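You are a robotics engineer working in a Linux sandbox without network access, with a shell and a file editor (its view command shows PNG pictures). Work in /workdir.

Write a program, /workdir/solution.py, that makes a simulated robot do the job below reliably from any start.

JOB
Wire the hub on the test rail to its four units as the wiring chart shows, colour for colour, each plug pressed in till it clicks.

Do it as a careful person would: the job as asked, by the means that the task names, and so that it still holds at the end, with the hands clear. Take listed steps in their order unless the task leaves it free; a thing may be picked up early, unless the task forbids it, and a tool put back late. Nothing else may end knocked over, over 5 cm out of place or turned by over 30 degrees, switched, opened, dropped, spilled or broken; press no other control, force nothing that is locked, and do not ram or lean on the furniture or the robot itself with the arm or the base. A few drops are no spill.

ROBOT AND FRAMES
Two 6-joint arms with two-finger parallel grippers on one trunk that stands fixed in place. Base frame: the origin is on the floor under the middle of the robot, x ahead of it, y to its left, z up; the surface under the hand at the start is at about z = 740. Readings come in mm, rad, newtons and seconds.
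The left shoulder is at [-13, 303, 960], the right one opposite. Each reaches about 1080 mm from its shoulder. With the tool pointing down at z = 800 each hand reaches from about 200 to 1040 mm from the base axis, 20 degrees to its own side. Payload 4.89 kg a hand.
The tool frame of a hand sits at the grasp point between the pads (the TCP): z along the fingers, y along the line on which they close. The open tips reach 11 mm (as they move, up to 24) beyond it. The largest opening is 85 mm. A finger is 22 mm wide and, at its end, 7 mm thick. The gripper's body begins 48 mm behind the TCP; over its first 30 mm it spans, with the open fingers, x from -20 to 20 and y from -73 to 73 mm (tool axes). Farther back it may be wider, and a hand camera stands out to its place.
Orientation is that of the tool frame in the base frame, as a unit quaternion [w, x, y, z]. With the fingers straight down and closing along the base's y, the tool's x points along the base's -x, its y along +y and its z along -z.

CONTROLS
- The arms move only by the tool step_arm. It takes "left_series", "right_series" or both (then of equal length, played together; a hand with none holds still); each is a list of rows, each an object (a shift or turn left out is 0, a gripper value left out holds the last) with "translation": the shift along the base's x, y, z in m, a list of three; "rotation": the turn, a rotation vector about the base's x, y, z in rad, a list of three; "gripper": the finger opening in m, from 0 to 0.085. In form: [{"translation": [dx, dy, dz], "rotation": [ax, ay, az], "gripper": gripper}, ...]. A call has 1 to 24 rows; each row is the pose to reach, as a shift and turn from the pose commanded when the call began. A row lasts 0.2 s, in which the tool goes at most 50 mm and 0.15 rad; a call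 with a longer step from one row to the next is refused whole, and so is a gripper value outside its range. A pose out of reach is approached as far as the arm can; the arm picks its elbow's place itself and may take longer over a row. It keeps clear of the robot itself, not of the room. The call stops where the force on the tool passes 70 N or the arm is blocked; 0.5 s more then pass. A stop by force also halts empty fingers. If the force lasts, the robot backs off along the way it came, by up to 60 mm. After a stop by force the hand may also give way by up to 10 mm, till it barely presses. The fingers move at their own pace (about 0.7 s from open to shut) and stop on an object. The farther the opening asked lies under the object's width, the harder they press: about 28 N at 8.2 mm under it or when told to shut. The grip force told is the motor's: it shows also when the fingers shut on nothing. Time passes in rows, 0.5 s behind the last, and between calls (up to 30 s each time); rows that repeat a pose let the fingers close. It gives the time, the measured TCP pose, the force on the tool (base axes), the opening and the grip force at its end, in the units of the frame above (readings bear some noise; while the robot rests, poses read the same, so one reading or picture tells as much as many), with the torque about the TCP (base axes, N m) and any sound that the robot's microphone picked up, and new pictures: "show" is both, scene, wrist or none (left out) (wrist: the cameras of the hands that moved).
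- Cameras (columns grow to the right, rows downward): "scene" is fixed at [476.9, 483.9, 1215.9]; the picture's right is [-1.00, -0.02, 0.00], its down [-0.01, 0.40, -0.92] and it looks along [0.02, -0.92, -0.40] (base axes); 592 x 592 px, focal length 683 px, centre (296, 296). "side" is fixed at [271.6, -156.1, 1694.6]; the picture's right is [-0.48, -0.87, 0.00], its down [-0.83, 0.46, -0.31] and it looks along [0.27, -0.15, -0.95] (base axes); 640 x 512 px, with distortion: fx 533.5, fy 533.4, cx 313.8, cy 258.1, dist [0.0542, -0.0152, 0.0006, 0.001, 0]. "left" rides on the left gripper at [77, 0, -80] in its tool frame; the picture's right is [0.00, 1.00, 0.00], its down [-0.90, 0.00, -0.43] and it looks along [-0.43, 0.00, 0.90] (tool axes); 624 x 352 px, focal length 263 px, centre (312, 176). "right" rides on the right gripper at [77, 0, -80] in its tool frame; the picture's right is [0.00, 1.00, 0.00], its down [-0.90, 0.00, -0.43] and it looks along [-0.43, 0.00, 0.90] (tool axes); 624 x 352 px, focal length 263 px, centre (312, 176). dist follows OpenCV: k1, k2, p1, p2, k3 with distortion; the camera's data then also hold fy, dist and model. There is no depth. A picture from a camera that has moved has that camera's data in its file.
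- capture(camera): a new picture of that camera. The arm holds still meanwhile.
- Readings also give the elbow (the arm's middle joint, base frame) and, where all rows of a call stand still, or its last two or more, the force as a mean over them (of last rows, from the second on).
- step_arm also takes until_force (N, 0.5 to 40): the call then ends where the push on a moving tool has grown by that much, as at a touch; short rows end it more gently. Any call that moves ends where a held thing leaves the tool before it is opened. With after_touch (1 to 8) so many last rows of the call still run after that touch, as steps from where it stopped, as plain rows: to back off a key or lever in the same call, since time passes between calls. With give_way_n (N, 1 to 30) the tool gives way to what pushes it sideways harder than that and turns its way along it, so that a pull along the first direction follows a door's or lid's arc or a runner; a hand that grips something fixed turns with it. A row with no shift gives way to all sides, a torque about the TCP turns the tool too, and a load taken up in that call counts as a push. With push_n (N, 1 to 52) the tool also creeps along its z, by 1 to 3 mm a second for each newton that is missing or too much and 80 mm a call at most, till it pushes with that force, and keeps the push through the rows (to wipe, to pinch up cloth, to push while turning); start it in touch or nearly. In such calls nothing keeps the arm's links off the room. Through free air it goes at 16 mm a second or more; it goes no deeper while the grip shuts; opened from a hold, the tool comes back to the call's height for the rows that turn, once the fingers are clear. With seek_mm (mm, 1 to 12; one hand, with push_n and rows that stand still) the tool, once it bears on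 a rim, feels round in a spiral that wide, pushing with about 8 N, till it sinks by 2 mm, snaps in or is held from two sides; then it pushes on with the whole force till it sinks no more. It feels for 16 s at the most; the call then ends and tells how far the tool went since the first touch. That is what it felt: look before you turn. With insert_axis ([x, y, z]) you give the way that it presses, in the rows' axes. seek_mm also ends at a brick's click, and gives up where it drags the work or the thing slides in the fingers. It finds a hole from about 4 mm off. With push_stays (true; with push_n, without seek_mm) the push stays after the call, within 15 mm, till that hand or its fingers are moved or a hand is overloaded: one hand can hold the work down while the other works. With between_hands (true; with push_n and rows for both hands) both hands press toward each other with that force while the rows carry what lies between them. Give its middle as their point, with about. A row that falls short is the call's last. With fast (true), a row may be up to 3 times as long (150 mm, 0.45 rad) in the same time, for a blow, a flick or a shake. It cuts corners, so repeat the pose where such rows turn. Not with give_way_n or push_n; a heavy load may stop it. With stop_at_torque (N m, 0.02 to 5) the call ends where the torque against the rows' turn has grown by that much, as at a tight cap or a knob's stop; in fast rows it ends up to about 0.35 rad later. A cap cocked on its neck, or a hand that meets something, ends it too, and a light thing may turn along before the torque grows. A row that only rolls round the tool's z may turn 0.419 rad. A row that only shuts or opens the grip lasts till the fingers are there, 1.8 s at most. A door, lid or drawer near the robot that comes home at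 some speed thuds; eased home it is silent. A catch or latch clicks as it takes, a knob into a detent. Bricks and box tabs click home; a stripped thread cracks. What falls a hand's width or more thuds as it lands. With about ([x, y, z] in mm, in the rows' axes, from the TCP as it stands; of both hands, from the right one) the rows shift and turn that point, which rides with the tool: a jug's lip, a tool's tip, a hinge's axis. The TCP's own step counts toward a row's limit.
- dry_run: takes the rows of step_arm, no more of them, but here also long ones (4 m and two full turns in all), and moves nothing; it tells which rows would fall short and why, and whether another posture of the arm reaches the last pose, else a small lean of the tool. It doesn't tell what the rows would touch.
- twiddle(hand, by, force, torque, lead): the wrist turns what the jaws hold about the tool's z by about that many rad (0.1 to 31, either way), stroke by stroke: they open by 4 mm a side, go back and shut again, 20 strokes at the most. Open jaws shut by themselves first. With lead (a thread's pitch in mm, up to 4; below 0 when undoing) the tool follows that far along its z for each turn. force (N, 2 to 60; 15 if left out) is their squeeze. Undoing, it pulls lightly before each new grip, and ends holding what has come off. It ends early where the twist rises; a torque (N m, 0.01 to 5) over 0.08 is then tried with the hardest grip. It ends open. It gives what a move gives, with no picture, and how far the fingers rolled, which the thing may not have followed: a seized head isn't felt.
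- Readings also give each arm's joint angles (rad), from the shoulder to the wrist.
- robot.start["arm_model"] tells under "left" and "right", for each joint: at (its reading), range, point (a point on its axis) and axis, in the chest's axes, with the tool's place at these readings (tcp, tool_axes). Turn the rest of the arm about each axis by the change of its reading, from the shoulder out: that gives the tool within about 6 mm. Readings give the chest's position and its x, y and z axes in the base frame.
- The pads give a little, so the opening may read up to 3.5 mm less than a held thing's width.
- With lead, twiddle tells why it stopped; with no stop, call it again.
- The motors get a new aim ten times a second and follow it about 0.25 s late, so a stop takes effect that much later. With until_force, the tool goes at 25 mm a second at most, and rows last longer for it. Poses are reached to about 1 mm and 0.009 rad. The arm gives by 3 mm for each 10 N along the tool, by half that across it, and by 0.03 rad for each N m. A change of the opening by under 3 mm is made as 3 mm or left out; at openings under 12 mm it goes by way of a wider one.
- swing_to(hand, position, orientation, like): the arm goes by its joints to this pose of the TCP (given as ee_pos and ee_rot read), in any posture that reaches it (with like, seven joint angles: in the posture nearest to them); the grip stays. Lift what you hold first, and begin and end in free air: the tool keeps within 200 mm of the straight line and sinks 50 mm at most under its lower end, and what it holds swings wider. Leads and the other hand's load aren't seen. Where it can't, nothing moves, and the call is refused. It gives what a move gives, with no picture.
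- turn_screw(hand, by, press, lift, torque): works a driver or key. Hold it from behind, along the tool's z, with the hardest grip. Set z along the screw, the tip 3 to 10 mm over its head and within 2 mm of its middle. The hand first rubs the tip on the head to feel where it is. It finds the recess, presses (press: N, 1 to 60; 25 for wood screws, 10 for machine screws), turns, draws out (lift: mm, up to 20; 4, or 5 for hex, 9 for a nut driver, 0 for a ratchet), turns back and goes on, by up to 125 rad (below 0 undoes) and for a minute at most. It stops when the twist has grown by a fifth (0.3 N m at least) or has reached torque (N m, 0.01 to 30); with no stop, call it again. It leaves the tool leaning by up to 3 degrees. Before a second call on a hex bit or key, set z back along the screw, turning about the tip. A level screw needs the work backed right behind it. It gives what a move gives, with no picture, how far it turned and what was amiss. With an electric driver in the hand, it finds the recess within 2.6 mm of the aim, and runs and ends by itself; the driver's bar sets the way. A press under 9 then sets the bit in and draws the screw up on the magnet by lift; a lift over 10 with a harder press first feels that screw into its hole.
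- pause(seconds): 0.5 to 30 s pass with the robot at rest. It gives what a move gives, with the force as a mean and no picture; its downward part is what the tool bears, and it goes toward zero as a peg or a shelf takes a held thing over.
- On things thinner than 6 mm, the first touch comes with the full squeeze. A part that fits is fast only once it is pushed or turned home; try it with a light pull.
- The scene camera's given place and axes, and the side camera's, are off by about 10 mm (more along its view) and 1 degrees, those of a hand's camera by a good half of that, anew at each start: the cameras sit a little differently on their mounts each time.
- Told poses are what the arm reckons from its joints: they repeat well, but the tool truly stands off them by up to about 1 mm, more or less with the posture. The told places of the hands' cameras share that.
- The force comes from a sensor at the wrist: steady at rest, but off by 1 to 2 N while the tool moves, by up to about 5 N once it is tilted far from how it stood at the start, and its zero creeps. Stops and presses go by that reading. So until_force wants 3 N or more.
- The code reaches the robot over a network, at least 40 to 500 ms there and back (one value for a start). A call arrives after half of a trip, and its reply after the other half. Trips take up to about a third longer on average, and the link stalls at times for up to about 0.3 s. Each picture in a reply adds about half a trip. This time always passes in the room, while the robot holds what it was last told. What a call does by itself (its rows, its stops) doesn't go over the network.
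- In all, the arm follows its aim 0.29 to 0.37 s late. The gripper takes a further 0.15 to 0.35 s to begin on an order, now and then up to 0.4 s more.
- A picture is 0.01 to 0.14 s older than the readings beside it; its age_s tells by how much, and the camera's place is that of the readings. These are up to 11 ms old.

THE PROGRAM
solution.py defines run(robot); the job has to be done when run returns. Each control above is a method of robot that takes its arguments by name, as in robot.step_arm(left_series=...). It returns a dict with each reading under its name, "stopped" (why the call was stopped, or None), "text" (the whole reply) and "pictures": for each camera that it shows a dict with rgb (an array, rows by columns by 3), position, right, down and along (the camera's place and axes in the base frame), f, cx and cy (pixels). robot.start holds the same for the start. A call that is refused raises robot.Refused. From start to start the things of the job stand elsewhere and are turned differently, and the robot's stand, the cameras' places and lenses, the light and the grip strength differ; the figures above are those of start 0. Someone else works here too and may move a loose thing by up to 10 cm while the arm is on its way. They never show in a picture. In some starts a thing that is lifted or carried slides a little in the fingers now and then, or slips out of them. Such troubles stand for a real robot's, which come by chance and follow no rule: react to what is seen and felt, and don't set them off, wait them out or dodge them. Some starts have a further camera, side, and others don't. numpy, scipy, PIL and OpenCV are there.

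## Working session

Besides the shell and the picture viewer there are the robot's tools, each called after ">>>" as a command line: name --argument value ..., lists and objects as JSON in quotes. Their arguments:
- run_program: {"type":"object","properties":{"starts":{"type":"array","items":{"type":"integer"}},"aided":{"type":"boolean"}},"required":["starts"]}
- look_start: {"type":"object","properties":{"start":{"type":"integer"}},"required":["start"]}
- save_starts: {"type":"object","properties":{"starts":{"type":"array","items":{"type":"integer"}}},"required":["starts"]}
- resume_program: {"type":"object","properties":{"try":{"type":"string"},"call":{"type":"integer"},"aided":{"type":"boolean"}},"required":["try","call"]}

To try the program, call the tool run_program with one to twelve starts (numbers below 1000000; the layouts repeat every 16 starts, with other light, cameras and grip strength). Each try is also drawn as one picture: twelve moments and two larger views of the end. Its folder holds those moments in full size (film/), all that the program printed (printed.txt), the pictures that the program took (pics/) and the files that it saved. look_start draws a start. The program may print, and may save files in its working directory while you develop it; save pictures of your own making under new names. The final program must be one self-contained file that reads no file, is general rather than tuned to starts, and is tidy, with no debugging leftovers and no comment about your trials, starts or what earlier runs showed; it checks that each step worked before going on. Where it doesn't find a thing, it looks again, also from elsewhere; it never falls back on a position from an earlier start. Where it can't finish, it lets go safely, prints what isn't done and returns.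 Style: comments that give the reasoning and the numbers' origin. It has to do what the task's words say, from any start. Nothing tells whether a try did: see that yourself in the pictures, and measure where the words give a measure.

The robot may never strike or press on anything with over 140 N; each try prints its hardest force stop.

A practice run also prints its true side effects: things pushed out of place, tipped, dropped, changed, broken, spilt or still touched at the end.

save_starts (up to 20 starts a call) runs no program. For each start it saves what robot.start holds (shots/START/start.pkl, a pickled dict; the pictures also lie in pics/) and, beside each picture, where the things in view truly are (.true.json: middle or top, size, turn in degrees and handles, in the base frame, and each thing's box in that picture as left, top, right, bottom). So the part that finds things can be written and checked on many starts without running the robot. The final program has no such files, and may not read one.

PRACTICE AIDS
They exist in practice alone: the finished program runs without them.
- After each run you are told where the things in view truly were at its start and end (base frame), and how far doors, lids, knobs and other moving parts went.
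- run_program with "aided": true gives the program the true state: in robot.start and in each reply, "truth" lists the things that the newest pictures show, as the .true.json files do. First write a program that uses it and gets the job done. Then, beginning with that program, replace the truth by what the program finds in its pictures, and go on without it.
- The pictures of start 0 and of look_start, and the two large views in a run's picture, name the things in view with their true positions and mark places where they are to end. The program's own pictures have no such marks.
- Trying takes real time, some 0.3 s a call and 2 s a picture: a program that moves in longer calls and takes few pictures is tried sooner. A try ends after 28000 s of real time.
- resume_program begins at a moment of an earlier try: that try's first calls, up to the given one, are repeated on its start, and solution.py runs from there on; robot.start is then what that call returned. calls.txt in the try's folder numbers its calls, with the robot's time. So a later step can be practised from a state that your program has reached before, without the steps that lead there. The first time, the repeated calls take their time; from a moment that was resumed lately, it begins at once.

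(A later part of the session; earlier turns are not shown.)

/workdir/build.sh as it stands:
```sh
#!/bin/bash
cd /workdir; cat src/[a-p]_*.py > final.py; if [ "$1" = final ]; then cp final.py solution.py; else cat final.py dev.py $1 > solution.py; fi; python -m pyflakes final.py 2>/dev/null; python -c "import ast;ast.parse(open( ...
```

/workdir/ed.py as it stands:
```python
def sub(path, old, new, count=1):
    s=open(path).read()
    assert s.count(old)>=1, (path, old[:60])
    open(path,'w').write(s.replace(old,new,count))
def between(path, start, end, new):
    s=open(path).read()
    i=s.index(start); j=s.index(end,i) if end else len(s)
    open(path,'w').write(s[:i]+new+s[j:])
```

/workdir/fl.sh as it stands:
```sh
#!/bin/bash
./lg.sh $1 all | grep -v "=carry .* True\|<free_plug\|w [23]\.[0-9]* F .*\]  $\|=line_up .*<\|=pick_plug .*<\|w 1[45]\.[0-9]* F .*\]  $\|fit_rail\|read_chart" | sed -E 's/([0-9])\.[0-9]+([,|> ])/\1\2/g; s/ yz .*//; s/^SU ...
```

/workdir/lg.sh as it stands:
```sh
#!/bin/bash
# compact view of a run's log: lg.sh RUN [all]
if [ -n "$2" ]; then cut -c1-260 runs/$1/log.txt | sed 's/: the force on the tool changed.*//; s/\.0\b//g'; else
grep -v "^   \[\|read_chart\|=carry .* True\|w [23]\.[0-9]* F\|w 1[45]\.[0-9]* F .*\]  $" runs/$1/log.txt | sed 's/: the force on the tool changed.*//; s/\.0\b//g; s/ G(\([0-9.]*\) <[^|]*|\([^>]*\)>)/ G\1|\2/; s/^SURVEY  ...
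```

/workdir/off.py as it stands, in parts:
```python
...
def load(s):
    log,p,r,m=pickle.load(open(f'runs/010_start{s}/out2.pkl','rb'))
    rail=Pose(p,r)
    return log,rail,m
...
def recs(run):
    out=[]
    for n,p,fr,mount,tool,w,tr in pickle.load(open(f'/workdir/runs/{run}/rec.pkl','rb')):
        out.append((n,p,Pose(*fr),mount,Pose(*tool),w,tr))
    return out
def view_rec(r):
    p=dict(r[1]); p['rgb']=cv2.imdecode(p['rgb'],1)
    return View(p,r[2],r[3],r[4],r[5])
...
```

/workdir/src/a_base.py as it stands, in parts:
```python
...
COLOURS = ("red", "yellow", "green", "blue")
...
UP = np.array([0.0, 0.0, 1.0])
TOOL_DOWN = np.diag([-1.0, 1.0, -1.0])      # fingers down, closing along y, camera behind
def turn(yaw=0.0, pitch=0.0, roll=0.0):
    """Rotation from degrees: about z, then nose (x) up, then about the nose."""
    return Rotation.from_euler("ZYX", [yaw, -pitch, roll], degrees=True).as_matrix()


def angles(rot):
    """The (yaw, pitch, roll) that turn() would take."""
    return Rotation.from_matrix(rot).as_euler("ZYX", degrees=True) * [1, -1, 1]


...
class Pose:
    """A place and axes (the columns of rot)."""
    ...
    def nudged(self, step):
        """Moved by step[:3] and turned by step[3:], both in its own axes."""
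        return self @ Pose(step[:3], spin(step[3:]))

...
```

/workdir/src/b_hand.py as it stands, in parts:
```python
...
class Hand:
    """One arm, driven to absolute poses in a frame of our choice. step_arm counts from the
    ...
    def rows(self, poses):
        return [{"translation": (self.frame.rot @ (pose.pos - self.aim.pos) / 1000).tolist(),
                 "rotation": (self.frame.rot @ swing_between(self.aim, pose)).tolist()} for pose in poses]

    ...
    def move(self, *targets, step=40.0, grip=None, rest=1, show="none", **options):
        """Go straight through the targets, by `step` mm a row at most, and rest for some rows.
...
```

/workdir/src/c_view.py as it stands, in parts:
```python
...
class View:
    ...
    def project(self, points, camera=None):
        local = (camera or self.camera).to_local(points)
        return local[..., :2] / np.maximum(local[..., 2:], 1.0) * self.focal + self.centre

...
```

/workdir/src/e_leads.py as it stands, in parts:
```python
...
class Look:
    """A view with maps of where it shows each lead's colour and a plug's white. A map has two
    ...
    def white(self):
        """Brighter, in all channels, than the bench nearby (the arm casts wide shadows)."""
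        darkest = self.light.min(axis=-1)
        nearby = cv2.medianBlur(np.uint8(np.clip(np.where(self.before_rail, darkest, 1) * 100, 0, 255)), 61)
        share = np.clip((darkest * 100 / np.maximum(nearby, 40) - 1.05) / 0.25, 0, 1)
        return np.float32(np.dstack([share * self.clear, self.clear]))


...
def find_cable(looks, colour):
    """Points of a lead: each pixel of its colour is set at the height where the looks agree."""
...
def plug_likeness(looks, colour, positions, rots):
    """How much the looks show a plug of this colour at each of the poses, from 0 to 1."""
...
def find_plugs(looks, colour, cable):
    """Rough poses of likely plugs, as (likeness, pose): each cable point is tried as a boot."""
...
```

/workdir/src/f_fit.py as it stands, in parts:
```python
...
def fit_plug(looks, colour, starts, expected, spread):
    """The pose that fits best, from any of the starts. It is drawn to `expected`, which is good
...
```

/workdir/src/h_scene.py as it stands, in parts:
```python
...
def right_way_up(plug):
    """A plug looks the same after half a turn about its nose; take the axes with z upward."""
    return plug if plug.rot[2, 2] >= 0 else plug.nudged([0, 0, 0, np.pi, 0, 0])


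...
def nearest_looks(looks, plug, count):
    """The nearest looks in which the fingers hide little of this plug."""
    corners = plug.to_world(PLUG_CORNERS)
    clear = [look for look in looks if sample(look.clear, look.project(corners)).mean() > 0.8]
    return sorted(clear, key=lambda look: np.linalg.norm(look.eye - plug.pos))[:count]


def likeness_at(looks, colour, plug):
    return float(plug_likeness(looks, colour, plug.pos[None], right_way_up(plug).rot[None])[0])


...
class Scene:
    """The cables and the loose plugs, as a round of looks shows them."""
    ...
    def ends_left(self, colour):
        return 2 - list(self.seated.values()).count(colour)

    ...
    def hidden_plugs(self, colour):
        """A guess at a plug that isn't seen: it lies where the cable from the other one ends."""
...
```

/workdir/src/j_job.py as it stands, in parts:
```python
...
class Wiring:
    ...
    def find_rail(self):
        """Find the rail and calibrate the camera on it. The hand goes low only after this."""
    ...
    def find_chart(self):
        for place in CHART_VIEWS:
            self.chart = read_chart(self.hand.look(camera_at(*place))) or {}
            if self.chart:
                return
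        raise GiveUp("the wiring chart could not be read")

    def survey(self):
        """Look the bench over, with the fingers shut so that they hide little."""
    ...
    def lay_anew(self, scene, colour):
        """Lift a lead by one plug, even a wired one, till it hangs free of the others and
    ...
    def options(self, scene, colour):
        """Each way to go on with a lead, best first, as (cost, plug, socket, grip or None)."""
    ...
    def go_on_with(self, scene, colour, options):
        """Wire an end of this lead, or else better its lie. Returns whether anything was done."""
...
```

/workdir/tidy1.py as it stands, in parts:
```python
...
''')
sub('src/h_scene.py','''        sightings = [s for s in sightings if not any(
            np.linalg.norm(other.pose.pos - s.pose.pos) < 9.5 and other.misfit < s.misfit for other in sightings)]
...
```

View /workdir/v/a1.png

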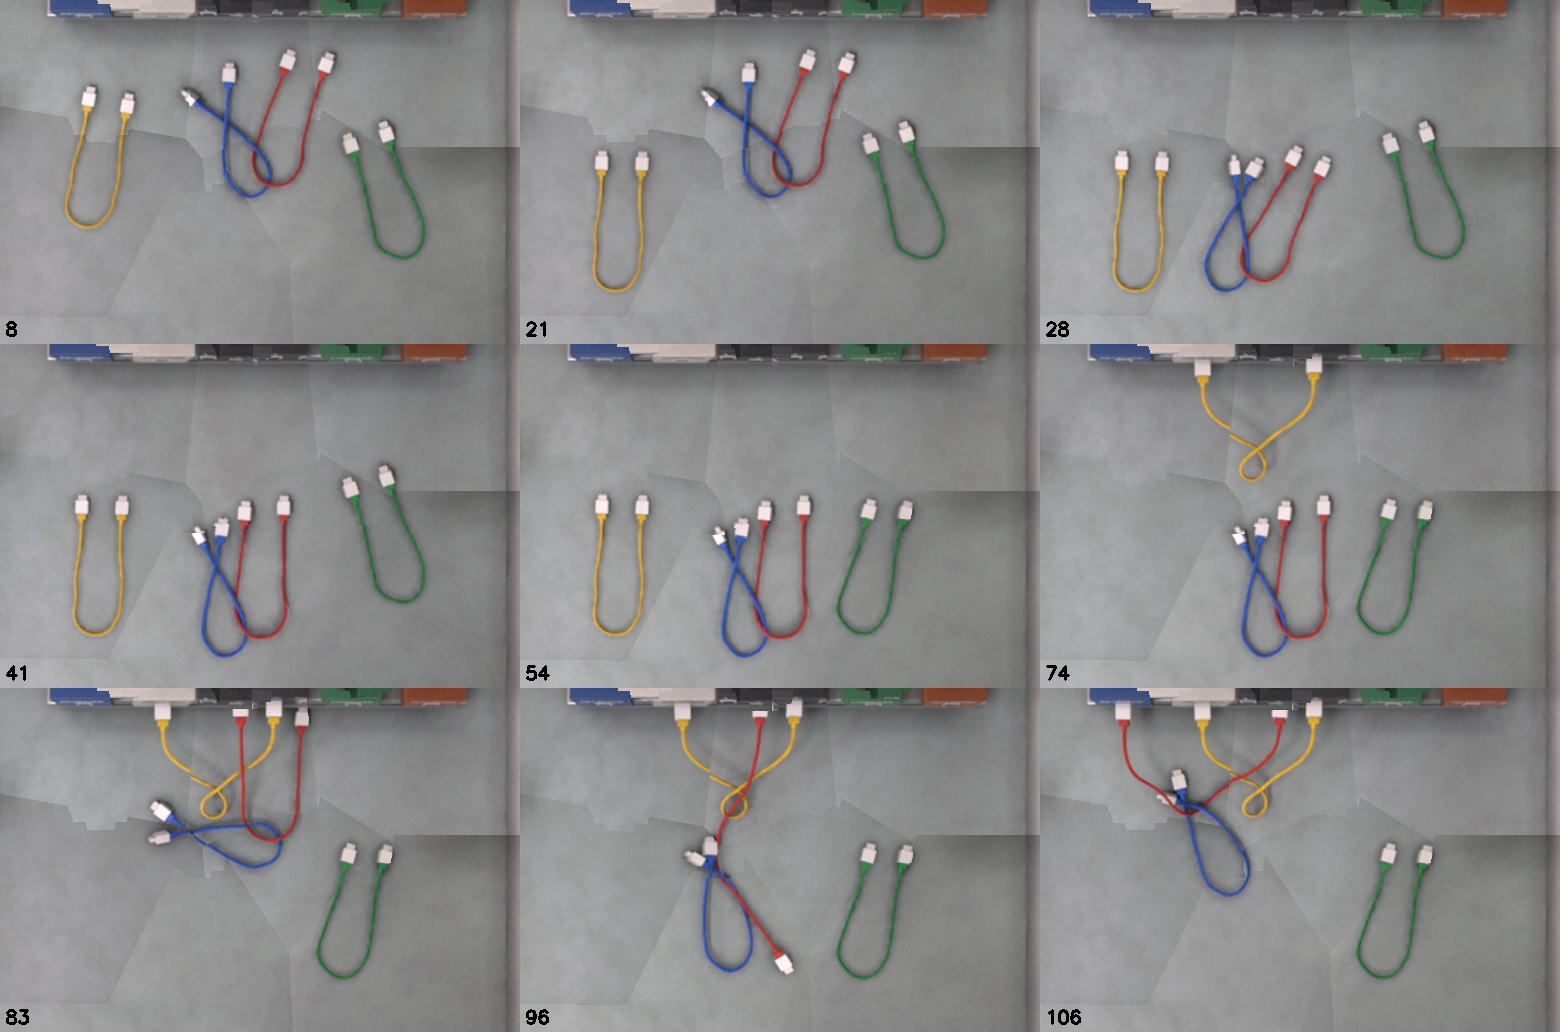

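View /workdir/v/a2.png

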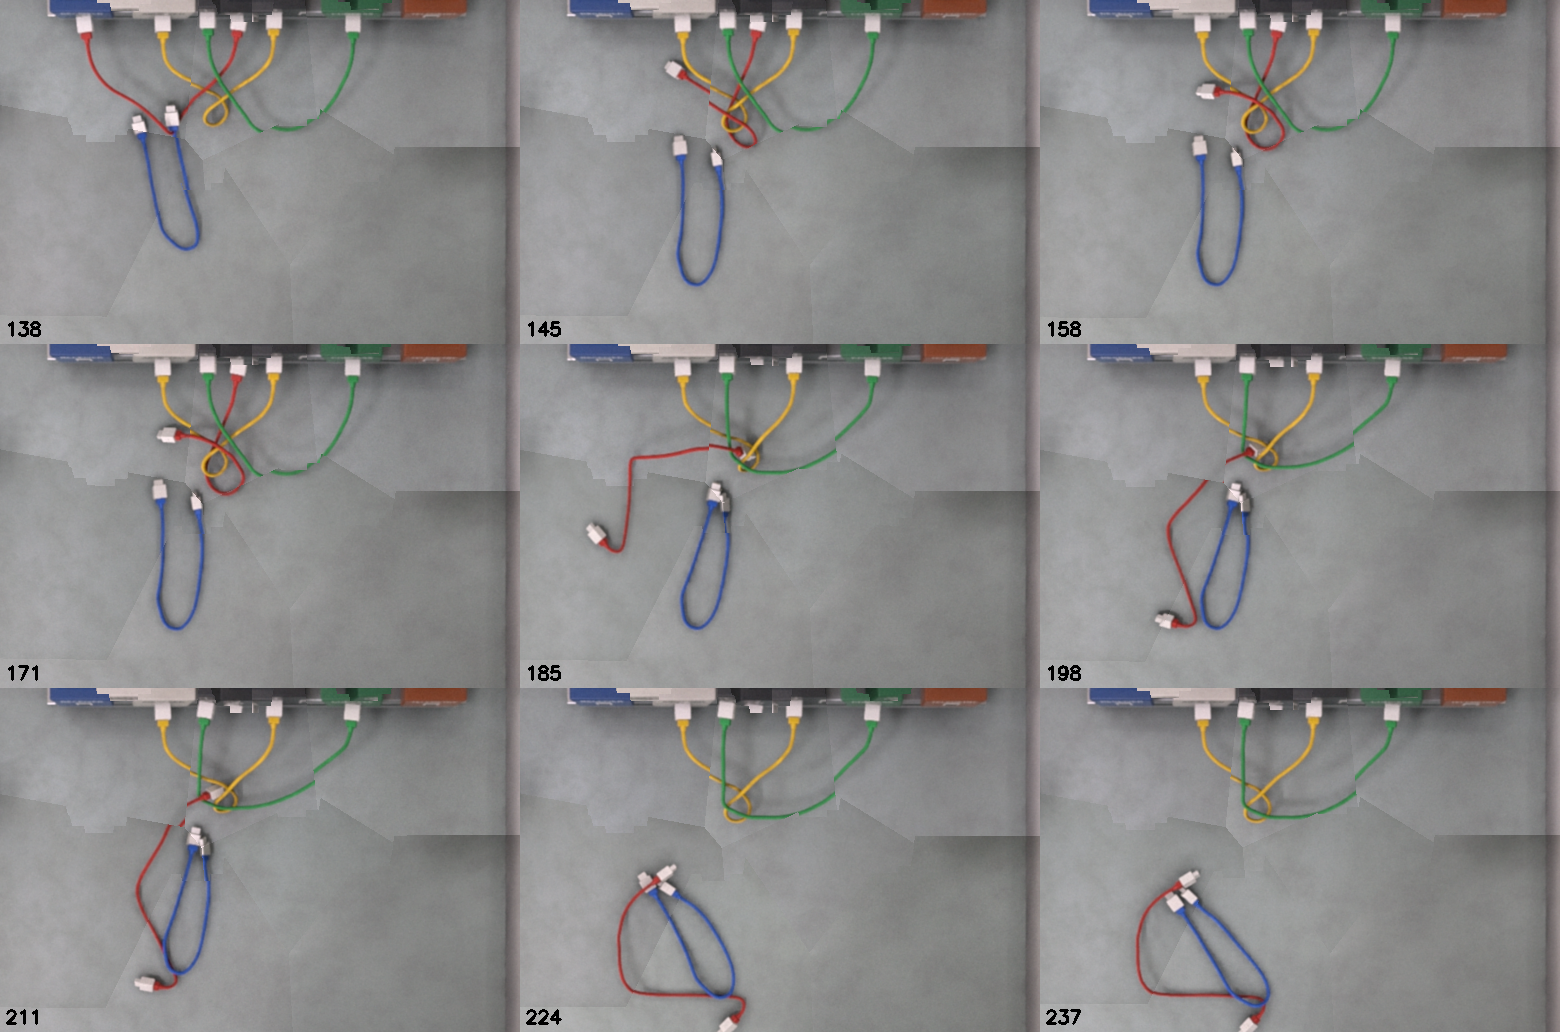

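View /workdir/v/a3.png

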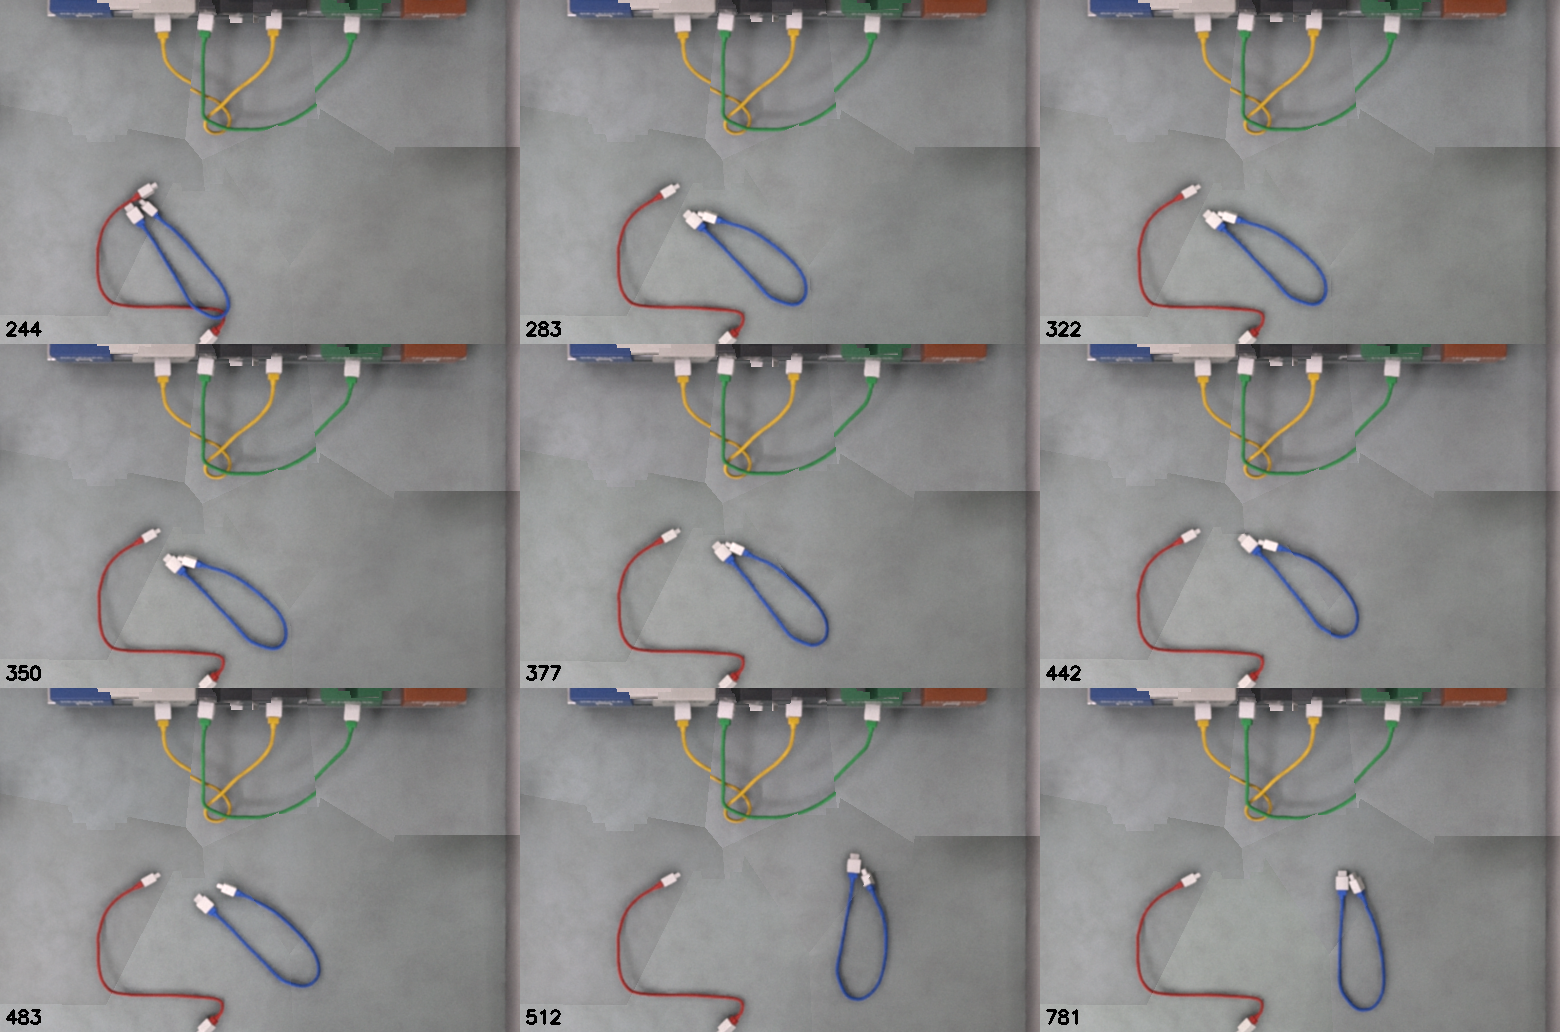

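```bash
cd /workdir && python sm.py 022 024 025 026 | grep "start6 \|start22 \|start38 \|start54 "; ./fl.sh 024_start6 | tail -70 | cut -c1-200
```

```text
022_start6 d d d d r>H2! d r>REC! g>H1! g>COM! free:y y>H3! y>AIRx! free:b free:b b>H4! free:b POP LOST g>COMx! free:b free:b POP LOST free:g POP free:g POP LOST free:b d d b>H4(7.3)[pick] g>COMxxxxxxx LEANT g>COM! free:g 1437
024_start6 d d d d d g>H1! g>COM! r>H2! free:r POP LOST free:r POP LOST d r>REC! d y>AIR! y>H3! b>TEL[cannot]~ free:b b>TEL! b>H4(2.9)! g>H1[cannot]~ free:g g>H1x! g>COM! 939.
026_start38 d d d d r>H2! d d r>REC[cannot]~ free:r r>REC[cannot]~ free:r r>REC(2.8)! g>H1x! g>COM! y>AIR! y>H3! free:b b>TEL! free:b b>H4! 849.
L10 n0  [r [<-47,-37,5|-20> <-51,-87,5|-21>]] [y [<-102,161,6|-11,2,1> <-93,208,5|-11>]] [g [<-136,-162,5|19> <-152,-117,5|19>]] [b [<-64,34,6|-3,-7,-0> <-91,82,9|53,5,80>]]
 >drag 26 G(1 <-253,210,26|85,30,0>)
L23 n0  [r [<-47,-37,5|-20> <-51,-87,5|-21>]] [y [<-175,220,5|-2> <-175,170,5|-4>]] [g [<-136,-162,5|19> <-152,-117,5|19>]] [b [<-64,34,6|-3,-7,-0>]]
 >drag 52 G(1 <-215,11,26|87,-30,0>)
L36 n0  [r [<-173,-32,5|-23> <-160,4,5|-24>]] [y [<-174,170,5|-4> <-175,220,5|-2>]] [g [<-136,-162,5|19> <-152,-117,5|19>]] [b [<-183,71,6|-21,-8,-1> <-175,91,11|16,9,-85>]]
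 >drag 78 G(1 <-291,-191,26|-64,30,0>)
L49 n0  [r [<-173,-33,5|-23> <-160,4,5|-24>]] [y [<-175,170,5|-4> <-175,220,5|-2>]] [g [<-181,-155,5|-15> <-183,-110,5|-16>]] [b [<-183,71,6|-21,-8,-1>]]
 >drag 104 G(1 <-333,86,26|89,-30,0>)
L62 n0  [r [<-173,-33,5|-23> <-160,4,5|-24>]] [y [<-174,170,5|-4> <-175,220,5|-2>]] [g [<-181,-155,5|-14> <-183,-110,5|-16>]] [b [<-182,72,6|-22,-8,-0>]]
 >drag 130 G(1 <-331,87,26|83,-30,0>)
L75 n0  [r [<-173,-33,5|-23> <-160,4,5|-24>]] [y [<-174,170,5|-4> <-175,220,5|-2>]] [g [<-181,-155,5|-14> <-183,-110,5|-17>]] [b [<-182,72,6|-22,-9,-1>]]
 >wire 155  green <-183,-110,5|-17> HUB 1 G(0 <-190,-107,24|-17,2,-0>)
  =press 178 CLICK
L90 n1  [r [<-160,4,5|-24> <-173,-33,5|-24>]] [y [<-174,171,5|-4> <-175,220,5|-2>]] [g [<-197,-92,5|-96>]] [b [<-182,72,5|-22,-9,-0> <-175,93,12|22,15,-4>]]
 >wire 195  green <-197,-92,5|-96> COMPASS G(0 <-196,-85,24|-96,2,0>)
  =press 217 CLICK
L105 n2  [r [<-173,-32,5|-23> <-160,4,5|-24>]] [y [<-174,170,5|-3> <-175,220,5|-1>]] [b [<-182,72,6|-21,-8,-3> <-174,92,14|17,17,-69>]]
 >wire 228  red <-160,4,5|-24> HUB 2 G(0 <-167,7,24|-24,2,0>)
  =press 251 CLICK
L114 n3  [r [<-32,-88,5|-27>]] [y [<-174,170,5|-4> <-175,220,5|-2>]] [b [<-112,121,8|43,-11,-11>]]
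 >free_plug 268  red <-32,-88,5|-27>
 >drag 269 G(1 <-82,-64,26|-22,15,0>)
    call 276 t 720 <-129,-76,33|-22,15,0> w 3 F [2, -0, -0.8]  8 
    call 279 t 725 <-155,-65,132|-22,15,0> w 50 F [1, -0, -1.3]  pop
L127 n2 LOST [r [<-71,-109,5|-45>]] [y [<-174,170,5|-3> <-175,220,5|-2>]] [g [<-65,-138,5|-48>]] [b [<-117,128,8|47,-9,-17> <-135,137,9|86,-1,43>]]
 >free_plug 293  red <-71,-109,5|-45>
 >drag 294 G(2 <-136,-48,26|-45,-15,0>)
    call 301 t 785 <-172,-58,33|-45,-15,0> w 3 F [0, 0, 0.9]  7 
L140 n1 LOST [r [<-96,-115,5|-41>]] [y [<-174,170,5|-4> <-175,220,5|-2>]] [g [<-28,28,5|12> <-84,-138,5|-35>]] [b [<-118,129,8|45,-8,-24> <-137,138,8|86,-1,36>]]
 >drag 319 G(2 <-195,-40,26|65,-15,-0>)
L153 n1  [r [<-186,-145,5|-84>]] [y [<-174,170,5|-3> <-175,220,5|-2>]] [g [<-208,-172,5|-10> <-178,-49,5|8,-7,-1>]] [b [<-117,128,8|45,-9,-20>]]
 >wire 343  red <-186,-145,5|-84> RECEIVER G(0 <-186,-138,24|-84,2,0>)
  =press 367 CLICK
L168 n2  [y [<-174,170,5|-4> <-175,220,5|-2>]] [g [<-189,-135,5|-69>]] [b [<-94,164,8|49,-8,-10> <-118,170,8|98,2,87>]]
 >drag 385 G(5 <-156,81,26|40,-30,0>)
L181 n2  [y [<-175,171,5|-3> <-175,220,5|-1>]] [g [<-317,-86,5|87,-8,1> <-153,-146,5|44>]] [b [<-336,-49,5|102> <-320,-72,9|-36,6,68>]]
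 >wire 405  yellow <-175,171,5|-3> AIRSPEED G(0 <-182,171,24|-3,2,0>)
  =press 428 CLICK
L190 n3  [y [<-147,244,5|81>]] [g [<-153,-146,5|44> <-317,-85,5|87,-7,1>]] [b [<-336,-48,5|102>]]
 >wire 445  yellow <-147,244,5|81> HUB 3 G(0 <-149,236,24|81,2,0>)
  =press 467 CLICK
L205 n4  [g [<-153,-146,5|44> <-317,-85,5|87,-7,1>]] [b [<-336,-49,5|103>]]
 >wire 484  blue <-336,-49,5|103> TELEMETRY G(2 <-341,-57,28|103,2,-16>)
  =cannot 485 [<-366,-66,123|103,2,-16> <-341,-57,28|103,2,-16> <-341,-57,99|103,2,-16> <-341,-200,100|0,2,-12> <-34,-200,100|0,2,-12> <-34,-200,78|0,2,-12>]
 <wire False
 >free_plug 485  blue <-336,-49,5|103>
 >drag 486 G(5 <-285,-164,26|14,-30,0>)
L218 n4  [g [<-195,-139,5|12> <-308,-2,5|55,-7,2>]] [b [<-296,49,5|68>]]
 >wire 511  blue <-296,49,5|68> TELEMETRY G(2 <-305,45,28|69,2,-16>)
  =press 535 CLICK
L233 n5  [g [<-193,-85,5|131> <-264,-124,5|133>]] [b [<-246,-108,6|125,1,13>]]
 >wire 546  blue <-246,-108,6|125,1,13> HUB 4 G(2 <-235,-110,29|124,3,19>)
  =press 569 CLICK
L242 n6  [g [<-240,-124,5|166> <-206,-68,5|174>]]
 >wire 580  green <-206,-68,5|174> HUB 1 G(0 <-199,-69,24|174,2,0>)
  =cannot 581 [<-195,-70,124|174,2,0> <-199,-69,24|174,2,0> <-199,-69,95|174,2,0> <-199,51,95|0,2,0> <-34,51,95|0,2,0> <-34,51,73|0,2,0>]
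 <wire False
 >free_plug 581  green <-206,-68,5|174>
 >drag 582 G(0 <-172,-72,26|-8,-15,0>)
L249 n6  [g [<-240,-125,5|157> <-190,-63,5|155>]]
 >wire 601  green <-190,-63,5|155> HUB 1 G(0 <-184,-66,24|155,2,0>)
  =press 621 miss -6.4:6 -6:9 -5.6:13
  =press 634 CLICK
L259 n7  [g [<-240,-115,5|-173>]]
 >wire 645  green <-240,-115,5|-173> COMPASS G(0 <-232,-114,24|-173,2,0>)
  =press 667 CLICK
L268 n8  
END real 939.81
```

```bash
cd /workdir && cat > t41.py <<'EOF'
from off import *
import sys
R=recs(sys.argv[1])
chart={'red':['RECEIVER','HUB 2'],'yellow':['AIRSPEED','HUB 3'],'green':['HUB 1','COMPASS'],'blue':['HUB 4','TELEMETRY']}
ALL={s:c for c in chart for s in chart[c]}
def f(x): return '<%s|%s>' % (','.join('%.0f' % v for v in x.pos), ','.join('%.0f' % v for v in angles(x.rot if x.rot[2, 2] > -0.3 else x.rot @ TOOL_DOWN)))
for a in sys.argv[2:]:
    n=int(a.rstrip('+')); s=Scene([Look(view_rec(r)) for r in R[n:n+(13 if '+' in a else 7)]],ALL)
    print(a,len(s.seated),{c:[f(p) for p in s.loose[c]]+['?'+f(p) for p in s.hidden_plugs(c)] for c in COLOURS if s.ends_left(c)})
EOF
python t41.py 029_start102 8+ 28+ 41+ 54 83+ 138 145+ 185+ 283+ 498+ 512+ 644+ 699+ 2>&1 | tail -20
```

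```text
8+ 0 {'red': ['<-48,-38,5|-20,-0,0>', '<-51,-88,5|-21,-0,0>'], 'yellow': ['<-102,162,5|-10,-0,0>', '<-93,209,5|-10,-0,0>'], 'green': ['<-136,-163,5|19,-0,0>', '<-153,-117,5|19,-0,0>'], 'blue': ['<-64,34,6|-3,-6,0>', '<-91,82,9|53,5,79>']}
28+ 0 {'red': ['<-180,-32,5|-25,-0,0>', '<-168,4,5|-27,-0,0>'], 'yellow': ['<-175,168,5|-4,-0,0>', '<-174,218,5|-2,-0,0>'], 'green': ['<-136,-163,5|20,-0,0>', '<-152,-117,5|20,-0,0>'], 'blue': ['<-182,52,6|-27,-8,1>', '<-179,81,13|11,15,69>']}
41+ 0 {'red': ['<-175,-34,5|-2,-0,0>', '<-182,14,5|-5,-0,0>'], 'yellow': ['<-175,168,5|-4,-0,0>', '<-174,218,5|-2,-0,0>'], 'green': ['<-136,-163,5|19,-0,0>', '<-152,-117,5|19,-0,0>'], 'blue': ['<-203,44,6|-10,-9,1>', '<-212,73,13|33,18,71>']}
54 0 {'red': ['<-175,-34,5|-2,-0,0>', '<-182,14,5|-5,-0,0>'], 'yellow': ['<-175,168,5|-3,-0,0>', '<-174,218,5|-2,-0,0>'], 'green': ['<-180,-114,5|-15,-0,0>', '<-182,-160,5|-14,-0,0>'], 'blue': ['<-203,44,7|-10,-8,2>', '<-214,73,8|36,-2,-85>']}
83+ 3 {'red': ['<-10,-56,6|-5,-1,1>'], 'green': ['<-182,-160,5|-15,-0,0>', '<-180,-114,5|-15,-0,0>'], 'blue': ['<-123,118,8|55,-11,-9>', '<-157,120,9|102,-0,65>']}
138 6 {'blue': ['<-129,146,5|15,-0,0>', '<-114,107,15|9,2,-14>']}
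145+ 5 {'red': ['<-58,127,12|57,-38,2>'], 'blue': ['<-155,121,5|7,-0,0>', '?<-221,67,10|-169,-0,0>']}
185+ 4 {'red': ['<-208,224,9|40,1,-42>', '?<-110,32,30|-124,-0,0>'], 'blue': ['<-159,78,5|-15,-0,0>']}
283+ 4 {'red': [], 'blue': ['<-246,102,5|47,-0,0>']}
498+ 5 {'red': [], 'blue': ['<-178,-141,8|152,-1,-70>']}
512+ 4 {'red': [], 'blue': ['<-192,-96,5|-5,-0,0>', '<-210,-114,8|24,-0,73>']}
644+ 5 {'red': [], 'blue': ['<-116,-152,8|-46,3,89>']}
699+ 5 {'red': [], 'blue': ['<-140,-154,7|-58,1,89>']}
```

```bash
cd /workdir && cat > t42.py <<'EOF'
from off import *
import sys
R=recs(sys.argv[1])
def f(x): return '<%s|%s>' % (','.join('%.0f' % v for v in x.pos), ','.join('%.0f' % v for v in angles(x.rot if x.rot[2, 2] > -0.3 else x.rot @ TOOL_DOWN)))
ims=[]
for a in sys.argv[2:]:
    n,colour=a.split(':'); looks=[Look(view_rec(r)) for r in R[int(n.rstrip('+')):int(n.rstrip('+'))+(13 if '+' in a else 7)]]
    cable=find_cable(looks,colour)
    for lk,rough in find_plugs(looks,colour,cable):
        near=nearest_looks(looks,rough,4)
        starts = [rough @ Pose(np.zeros(3), turn(roll=roll)) for roll in (0, 60, -60)]
        pose, misfit = fit_plug(near, colour, starts, rough, np.array([5, 5, 5, 3, 0.5, 0.5]))
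        print(a,'%.2f'%lk,f(rough),'->',f(pose),'%.4f %.2f'%(misfit,likeness_at(looks,colour,pose)))
EOF
python t42.py 029_start102 283+:red 283+:blue 145+:blue 185+:red 781+:blue 2>&1 | tail -20
cat > t43.py <<'EOF'
from off import *
import sys
R=recs(sys.argv[1]); n=int(sys.argv[2]); rows=[]
for a in sys.argv[3:]:
    P=np.array([float(x) for x in a.split(',')]); looks=[Look(view_rec(r)) for r in R[n:n+13]]
    near=nearest_looks(looks,Pose(P,np.eye(3)),4); row=[]
    for l in near:
        c=l.project(P).astype(int); im=cv2.getRectSubPix(np.float32(np.dstack([l.view.rgb[...,k] for k in (2,1,0)])),(60,60),tuple(map(float,c)))
        w=cv2.getRectSubPix(np.float32(l.white[...,0]*255),(60,60),tuple(map(float,c)))
        row+= [cv2.resize(im,None,fx=3,fy=3,interpolation=cv2.INTER_CUBIC),cv2.resize(np.dstack([w]*3),None,fx=3,fy=3)]
    rows.append(np.hstack(row+[row[0]*0]*(8-len(row))))
cv2.imwrite('v/a.png',np.vstack(rows))
EOF
python t43.py 029_start102 283 -210,135,8 -244,83,8
```

```text
283+:red 0.62 <-209,138,12|-60,-0,0> -> <-209,137,8|-60,3,-98> 0.0030 0.40
283+:blue 0.89 <-247,100,5|50,-0,0> -> <-246,102,5|47,-2,2> 0.0047 0.86
283+:blue 0.81 <-244,80,11|80,-0,0> -> <-242,82,8|74,-5,-95> 0.0061 0.38
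145+:blue 0.91 <-157,121,5|10,-0,0> -> <-155,121,5|7,-1,-2> 0.0038 0.91
145+:blue 0.66 <-172,78,11|20,-0,0> -> <-169,77,9|9,-1,66> 0.0033 0.37
185+:red 0.62 <-213,223,6|50,-0,0> -> <-208,224,9|41,0,-42> 0.0042 0.70
185+:red 0.43 <-105,39,27|-130,-45,0> -> <-102,38,21|-112,-57,-56> 0.0155 0.28
185+:red 0.40 <-206,219,18|30,20,0> -> <-208,224,9|40,1,-42> 0.0033 0.70
781+:blue 0.91 <-214,-56,6|0,-0,0> -> <-213,-57,5|-0,-3,-2> 0.0043 0.92
781+:blue 0.76 <-220,-75,11|30,-0,0> -> <-215,-75,9|25,-1,64> 0.0049 0.42[ WARN:0@1.855] global loadsave.cpp:1063 imwrite_ Unsupported depth image for selected encoder is fallbacked to CV_8U.
```

View /workdir/v/a.png

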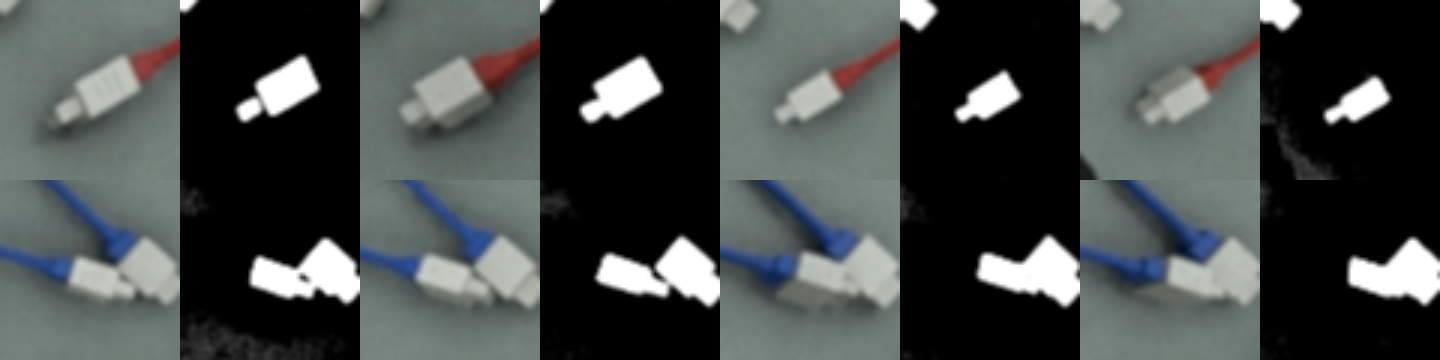

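```bash
cd /workdir && python - <<'EOF'
from ed import *
sub('src/h_scene.py','''    return float(plug_likeness(looks, colour, plug.pos[None], right_way_up(plug).rot[None])[0])
''','''    """The likeness of one plug. Only what faces upward is bright, so a plug that is rolled onto
    its edge is rated as a level one whose top is as high."""
    yaw, pitch, roll = angles(plug.rot)
    rise = 7.4 * abs(np.sin(np.radians(roll))) + 5 * abs(np.cos(np.radians(roll))) - 5
    return float(plug_likeness(looks, colour, (plug.pos + rise * UP)[None], turn(yaw, pitch)[None])[0])
''')
EOF
python t42.py 029_start102 283+:red 283+:blue 145+:blue 185+:red 781+:blue 2>&1 | tail -20; tail -12 ev.py; ls /tmp/ev_*; cat x6.py
```

```text
283+:red 0.62 <-209,138,12|-60,-0,0> -> <-209,137,8|-60,3,-98> 0.0030 0.62
283+:blue 0.89 <-247,100,5|50,-0,0> -> <-246,102,5|47,-2,2> 0.0047 0.86
283+:blue 0.81 <-244,80,11|80,-0,0> -> <-242,82,8|74,-5,-95> 0.0061 0.71
145+:blue 0.91 <-157,121,5|10,-0,0> -> <-155,121,5|7,-1,-2> 0.0038 0.91
145+:blue 0.66 <-172,78,11|20,-0,0> -> <-169,77,9|9,-1,66> 0.0033 0.49
185+:red 0.62 <-213,223,6|50,-0,0> -> <-208,224,9|41,0,-42> 0.0042 0.46
185+:red 0.43 <-105,39,27|-130,-45,0> -> <-102,38,21|-112,-57,-56> 0.0155 0.36
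185+:red 0.40 <-206,219,18|30,20,0> -> <-208,224,9|40,1,-42> 0.0033 0.45
781+:blue 0.91 <-214,-56,6|0,-0,0> -> <-213,-57,5|-0,-3,-2> 0.0043 0.92
781+:blue 0.76 <-220,-75,11|30,-0,0> -> <-215,-75,9|25,-1,64> 0.0049 0.50
        for c in COLOURS:
            for q,a in loose[c]:
                if not any(t[0]==c and np.linalg.norm(t[1]-q)<8 for t in T):
                    C['false']+=1
                    if show: print(run,n,'false',c,q.round(),a.round())
    print(C,np.median(E,0).round(2),np.percentile(np.abs(E),90,axis=0).round(2))
if __name__=='__main__':
    tag=sys.argv[1]
    runs=[os.path.basename(os.path.dirname(f)) for a in sys.argv[2:] for f in sorted(glob.glob(f'runs/{a}*/rec.pkl'))]
    if runs:
        with Pool(2) as P: pickle.dump(sum(P.map(one,runs,1),[]),open(f'/tmp/ev_{tag}.pkl','wb'))
    report(tag,os.environ.get('SHOW'))
/tmp/ev_a.pkl
/tmp/ev_b.pkl

ROUNDS = 50
_find_chart = Wiring.find_chart
def _shuffle(self):
    _find_chart(self)
    rng = np.random.default_rng(int(abs(self.hand.robot.start['right_ee_pos'][0]) * 1000 + abs(self.hand.frame.pos[0]) * 1e4))
    self.lanes = {}
    for colour in rng.permutation(COLOURS):
        colour = str(colour)
        scene = self.survey()
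        cable, plugs = scene.cables[colour], scene.loose[colour] + scene.hidden_plugs(colour)
        if not plugs: continue
        ends = np.array([p.pos for p in plugs]); bend = cable[cKDTree(ends).query(cable)[0].argmax()]
        heading = heading_of(ends.mean(axis=0) - bend)
        for _ in range(8):
            h = rng.uniform(-45, 45); mid = np.array([rng.uniform(-260, -115), rng.uniform(-200, 200)])
            motion = flat_motion(bend, heading, mid - 65 * turn(h)[:2, 0], h)
            grip = grip_on_cable(scene, colour, motion, lambda point: 0.06 * np.linalg.norm(point - bend))
            if grip and self.drag('x', [Drag(0, colour, grip, motion)]): break
    self.lanes = None; self.tries.clear()
    _log(' >SHUFFLED', _N[0])
Wiring.find_chart = _shuffle
```

```bash
cd /workdir && python - <<'EOF'
from ed import *
between('src/h_scene.py','    """The likeness of one plug. Only','\n\ndef is_home','''    """The likeness of one plug. Only what faces upward is bright, so it is rated by its wide face,
    and by its narrow one (2.4 mm further out) in case it stands on edge."""
    on_edge = right_way_up(plug.nudged([0, 0, 0, np.pi / 2, 0, 0])).nudged([0, 0, 2.4, 0, 0, 0])
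    faces = [face for face in (right_way_up(plug), on_edge) if face.rot[2, 2] > 0.3] or [plug]
    return float(plug_likeness(looks, colour, np.array([face.pos for face in faces]),
                               np.array([face.rot for face in faces])).max())
''')
EOF
python t42.py 029_start102 283+:red 283+:blue 145+:blue 185+:red 781+:blue 2>&1 | tail -20; python ev.py b 2>&1 | tail -3; (time python ev.py c 025 026 2>&1 | tail -3) 2>&1 | tail -8
```

```text
283+:red 0.62 <-209,138,12|-60,-0,0> -> <-209,137,8|-60,3,-98> 0.0030 0.66
283+:blue 0.89 <-247,100,5|50,-0,0> -> <-246,102,5|47,-2,2> 0.0047 0.86
283+:blue 0.81 <-244,80,11|80,-0,0> -> <-242,82,8|74,-5,-95> 0.0061 0.73
145+:blue 0.91 <-157,121,5|10,-0,0> -> <-155,121,5|7,-1,-2> 0.0038 0.91
145+:blue 0.66 <-172,78,11|20,-0,0> -> <-169,77,9|9,-1,66> 0.0033 0.68
185+:red 0.62 <-213,223,6|50,-0,0> -> <-208,224,9|41,0,-42> 0.0042 0.70
185+:red 0.43 <-105,39,27|-130,-45,0> -> <-102,38,21|-112,-57,-56> 0.0155 0.39
185+:red 0.40 <-206,219,18|30,20,0> -> <-208,224,9|40,1,-42> 0.0033 0.70
781+:blue 0.91 <-214,-56,6|0,-0,0> -> <-213,-57,5|-0,-3,-2> 0.0043 0.92
781+:blue 0.76 <-220,-75,11|30,-0,0> -> <-215,-75,9|25,-1,64> 0.0049 0.78
Counter({'plugs': 976, 'missed': 19, 'bad': 6, 'false': 2}) [-0.39  0.34  0.12  0.  ] [1.06 1.59 0.7  0.96]
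Still running in the background as job /tmp/bash_jobs.1000/e02b875caa5b (pid 32251).
```

```bash
cd /workdir && cat x5.py | head -60
```

```text
def _run(robot):
    job = Wiring(robot); H = job.hand
    H.work_in(Pose([686.5, -269.8, 739.2], np.eye(3))); H.wrist_limit = WRIST_LIMIT; H.mount = np.array([0.9, 4.8, 0.4, -.0013, -.0023, .008])
    job.chart = {'red': ['RECEIVER', 'HUB 2'], 'yellow': ['AIRSPEED', 'HUB 3'], 'green': ['HUB 1', 'COMPASS'], 'blue': ['HUB 4', 'TELEMETRY']}
    job.seated = {s: c for c in job.chart for s in job.chart[c]}
    def tr(tag):
        T = H.reply.get('truth') or []
        print(tag, [(t['centre'], t['yaw'], t['tilt']) for t in T if t['name'] == 'green lead plug' and t['centre'][1] > -300], H.pose.pos.round(1), H.force.round(1), H.reply.get('heard'))
    scene = job.survey()
    plug = seated_pose('HUB 1')
    grip = grip_on_plug(scene, 'green', plug, None)
    print(_fmt(grip))
    held = job.pick_plug('green', plug, grip); H.look(); tr('gripped')
    for k in range(4):
        H.look(H.aim.shifted([1.2, 0, 0])); tr('push')
    H.move(H.aim.shifted([H.pose.pos[0] - H.aim.pos[0], 0, 0]), step=1.5, rest=2)
    job.let_go(PLUG_OPENING); H.look(camera_at(-160, 20, 220, 0, 10)); tr('released')
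    held = job.pick_plug('green', plug, grip); H.look(); tr('gripped')
    for k in range(9):
        H.look(H.aim.shifted([-0.7, 0, 0])); tr('pull')
```

```bash
cd /workdir && cat > x7.py <<'EOF'

def _run(robot):
    job = Wiring(robot); H = job.hand
    Hand(robot, "left").move(Pose([420, 330, 1120], TOOL_DOWN))
    job.find_rail(); job.find_chart(); job.lanes = {}
    scene = job.survey()
    job.lay_anew(scene, 'blue')
    scene = job.survey()
    for _ in range(4):
        job.go_on_with(scene, 'blue', job.options(scene, 'blue'))
        scene = job.survey()
        if scene.ends_left('blue') < 2: break
EOF
cat /tmp/bash_jobs.1000/e02b875caa5b/stdout | tail -5; ps aux | grep ev.py | head -4; free -m | head -2
```

```text
185+:red 0.43 <-105,39,27|-130,-45,0> -> <-102,38,21|-112,-57,-56> 0.0155 0.39
185+:red 0.40 <-206,219,18|30,20,0> -> <-208,224,9|40,1,-42> 0.0033 0.70
781+:blue 0.91 <-214,-56,6|0,-0,0> -> <-213,-57,5|-0,-3,-2> 0.0043 0.92
781+:blue 0.76 <-220,-75,11|30,-0,0> -> <-215,-75,9|25,-1,64> 0.0049 0.78
Counter({'plugs': 976, 'missed': 19, 'bad': 6, 'false': 2}) [-0.39  0.34  0.12  0.  ] [1.06 1.59 0.7  0.96]
agent    32512  0.0  0.0   4320  2676 ?        S    06:55   0:00 grep ev.py
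               total        used        free      shared  buff/cache   available
Mem:            3984         795        3044          13         386        3189
```

```bash
cd /workdir; cat /tmp/bash_jobs.1000/e02b875caa5b/stdout | tail -5; cat runs/025*/log.txt runs/026*/log.txt | grep -c SURVEY; cat /tmp/bash_jobs.1000/e02b875caa5b/rc
```

```text
185+:red 0.43 <-105,39,27|-130,-45,0> -> <-102,38,21|-112,-57,-56> 0.0155 0.39
185+:red 0.40 <-206,219,18|30,20,0> -> <-208,224,9|40,1,-42> 0.0033 0.70
781+:blue 0.91 <-214,-56,6|0,-0,0> -> <-213,-57,5|-0,-3,-2> 0.0043 0.92
781+:blue 0.76 <-220,-75,11|30,-0,0> -> <-215,-75,9|25,-1,64> 0.0049 0.78
Counter({'plugs': 976, 'missed': 19, 'bad': 6, 'false': 2}) [-0.39  0.34  0.12  0.  ] [1.06 1.59 0.7  0.96]
268cat: /tmp/bash_jobs.1000/e02b875caa5b/rc: No such file or directory
```

```bash
cd /workdir; ps aux | grep ev.py | head -4; sed -n 1,6p ev.py; python - <<'EOF'
import pickle
D=pickle.load(open('/tmp/ev_b.pkl','rb')); print(len(D), sorted(set(d[0] for d in D)))
EOF
env | grep -i thread
```

```text
agent      653  0.0  0.0   4320  2652 ?        S    07:15   0:00 grep ev.py
# ev.py TAG RUN... : perception against truth on all recorded surveys -> /tmp/ev_TAG.pkl
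from off import *
import sys,re,os
from multiprocessing import Pool
cv2.setNumThreads(1)
def surveys(run):
191 ['024_start13', '024_start6', '024_start7', '024_start8', '025_start32', '025_start34', '025_start35', '025_start36', '025_start37', '025_start41', '025_start43', '025_start47']
```

```bash
cd /workdir && kill -- -$(cat /tmp/bash_jobs.1000/e02b875caa5b/pid); sleep 1; sed -i '1i import os; os.environ["OPENBLAS_NUM_THREADS"]="1"; os.environ["OMP_NUM_THREADS"]="1"' off.py; (time timeout 570 python ev.py c 024 025 2>&1 | tail -3) 2>&1 | tail -8
```

```text
Counter({'plugs': 976, 'missed': 6, 'bad': 5, 'false': 1}) [-0.38  0.35  0.12  0.  ] [1.06 1.58 0.7  1.  ]

real	6m43.739s
user	13m16.215s
sys	0m2.541s
```

```bash
cd /workdir && ./build.sh x7.py && echo ok
```

```text
ok
```

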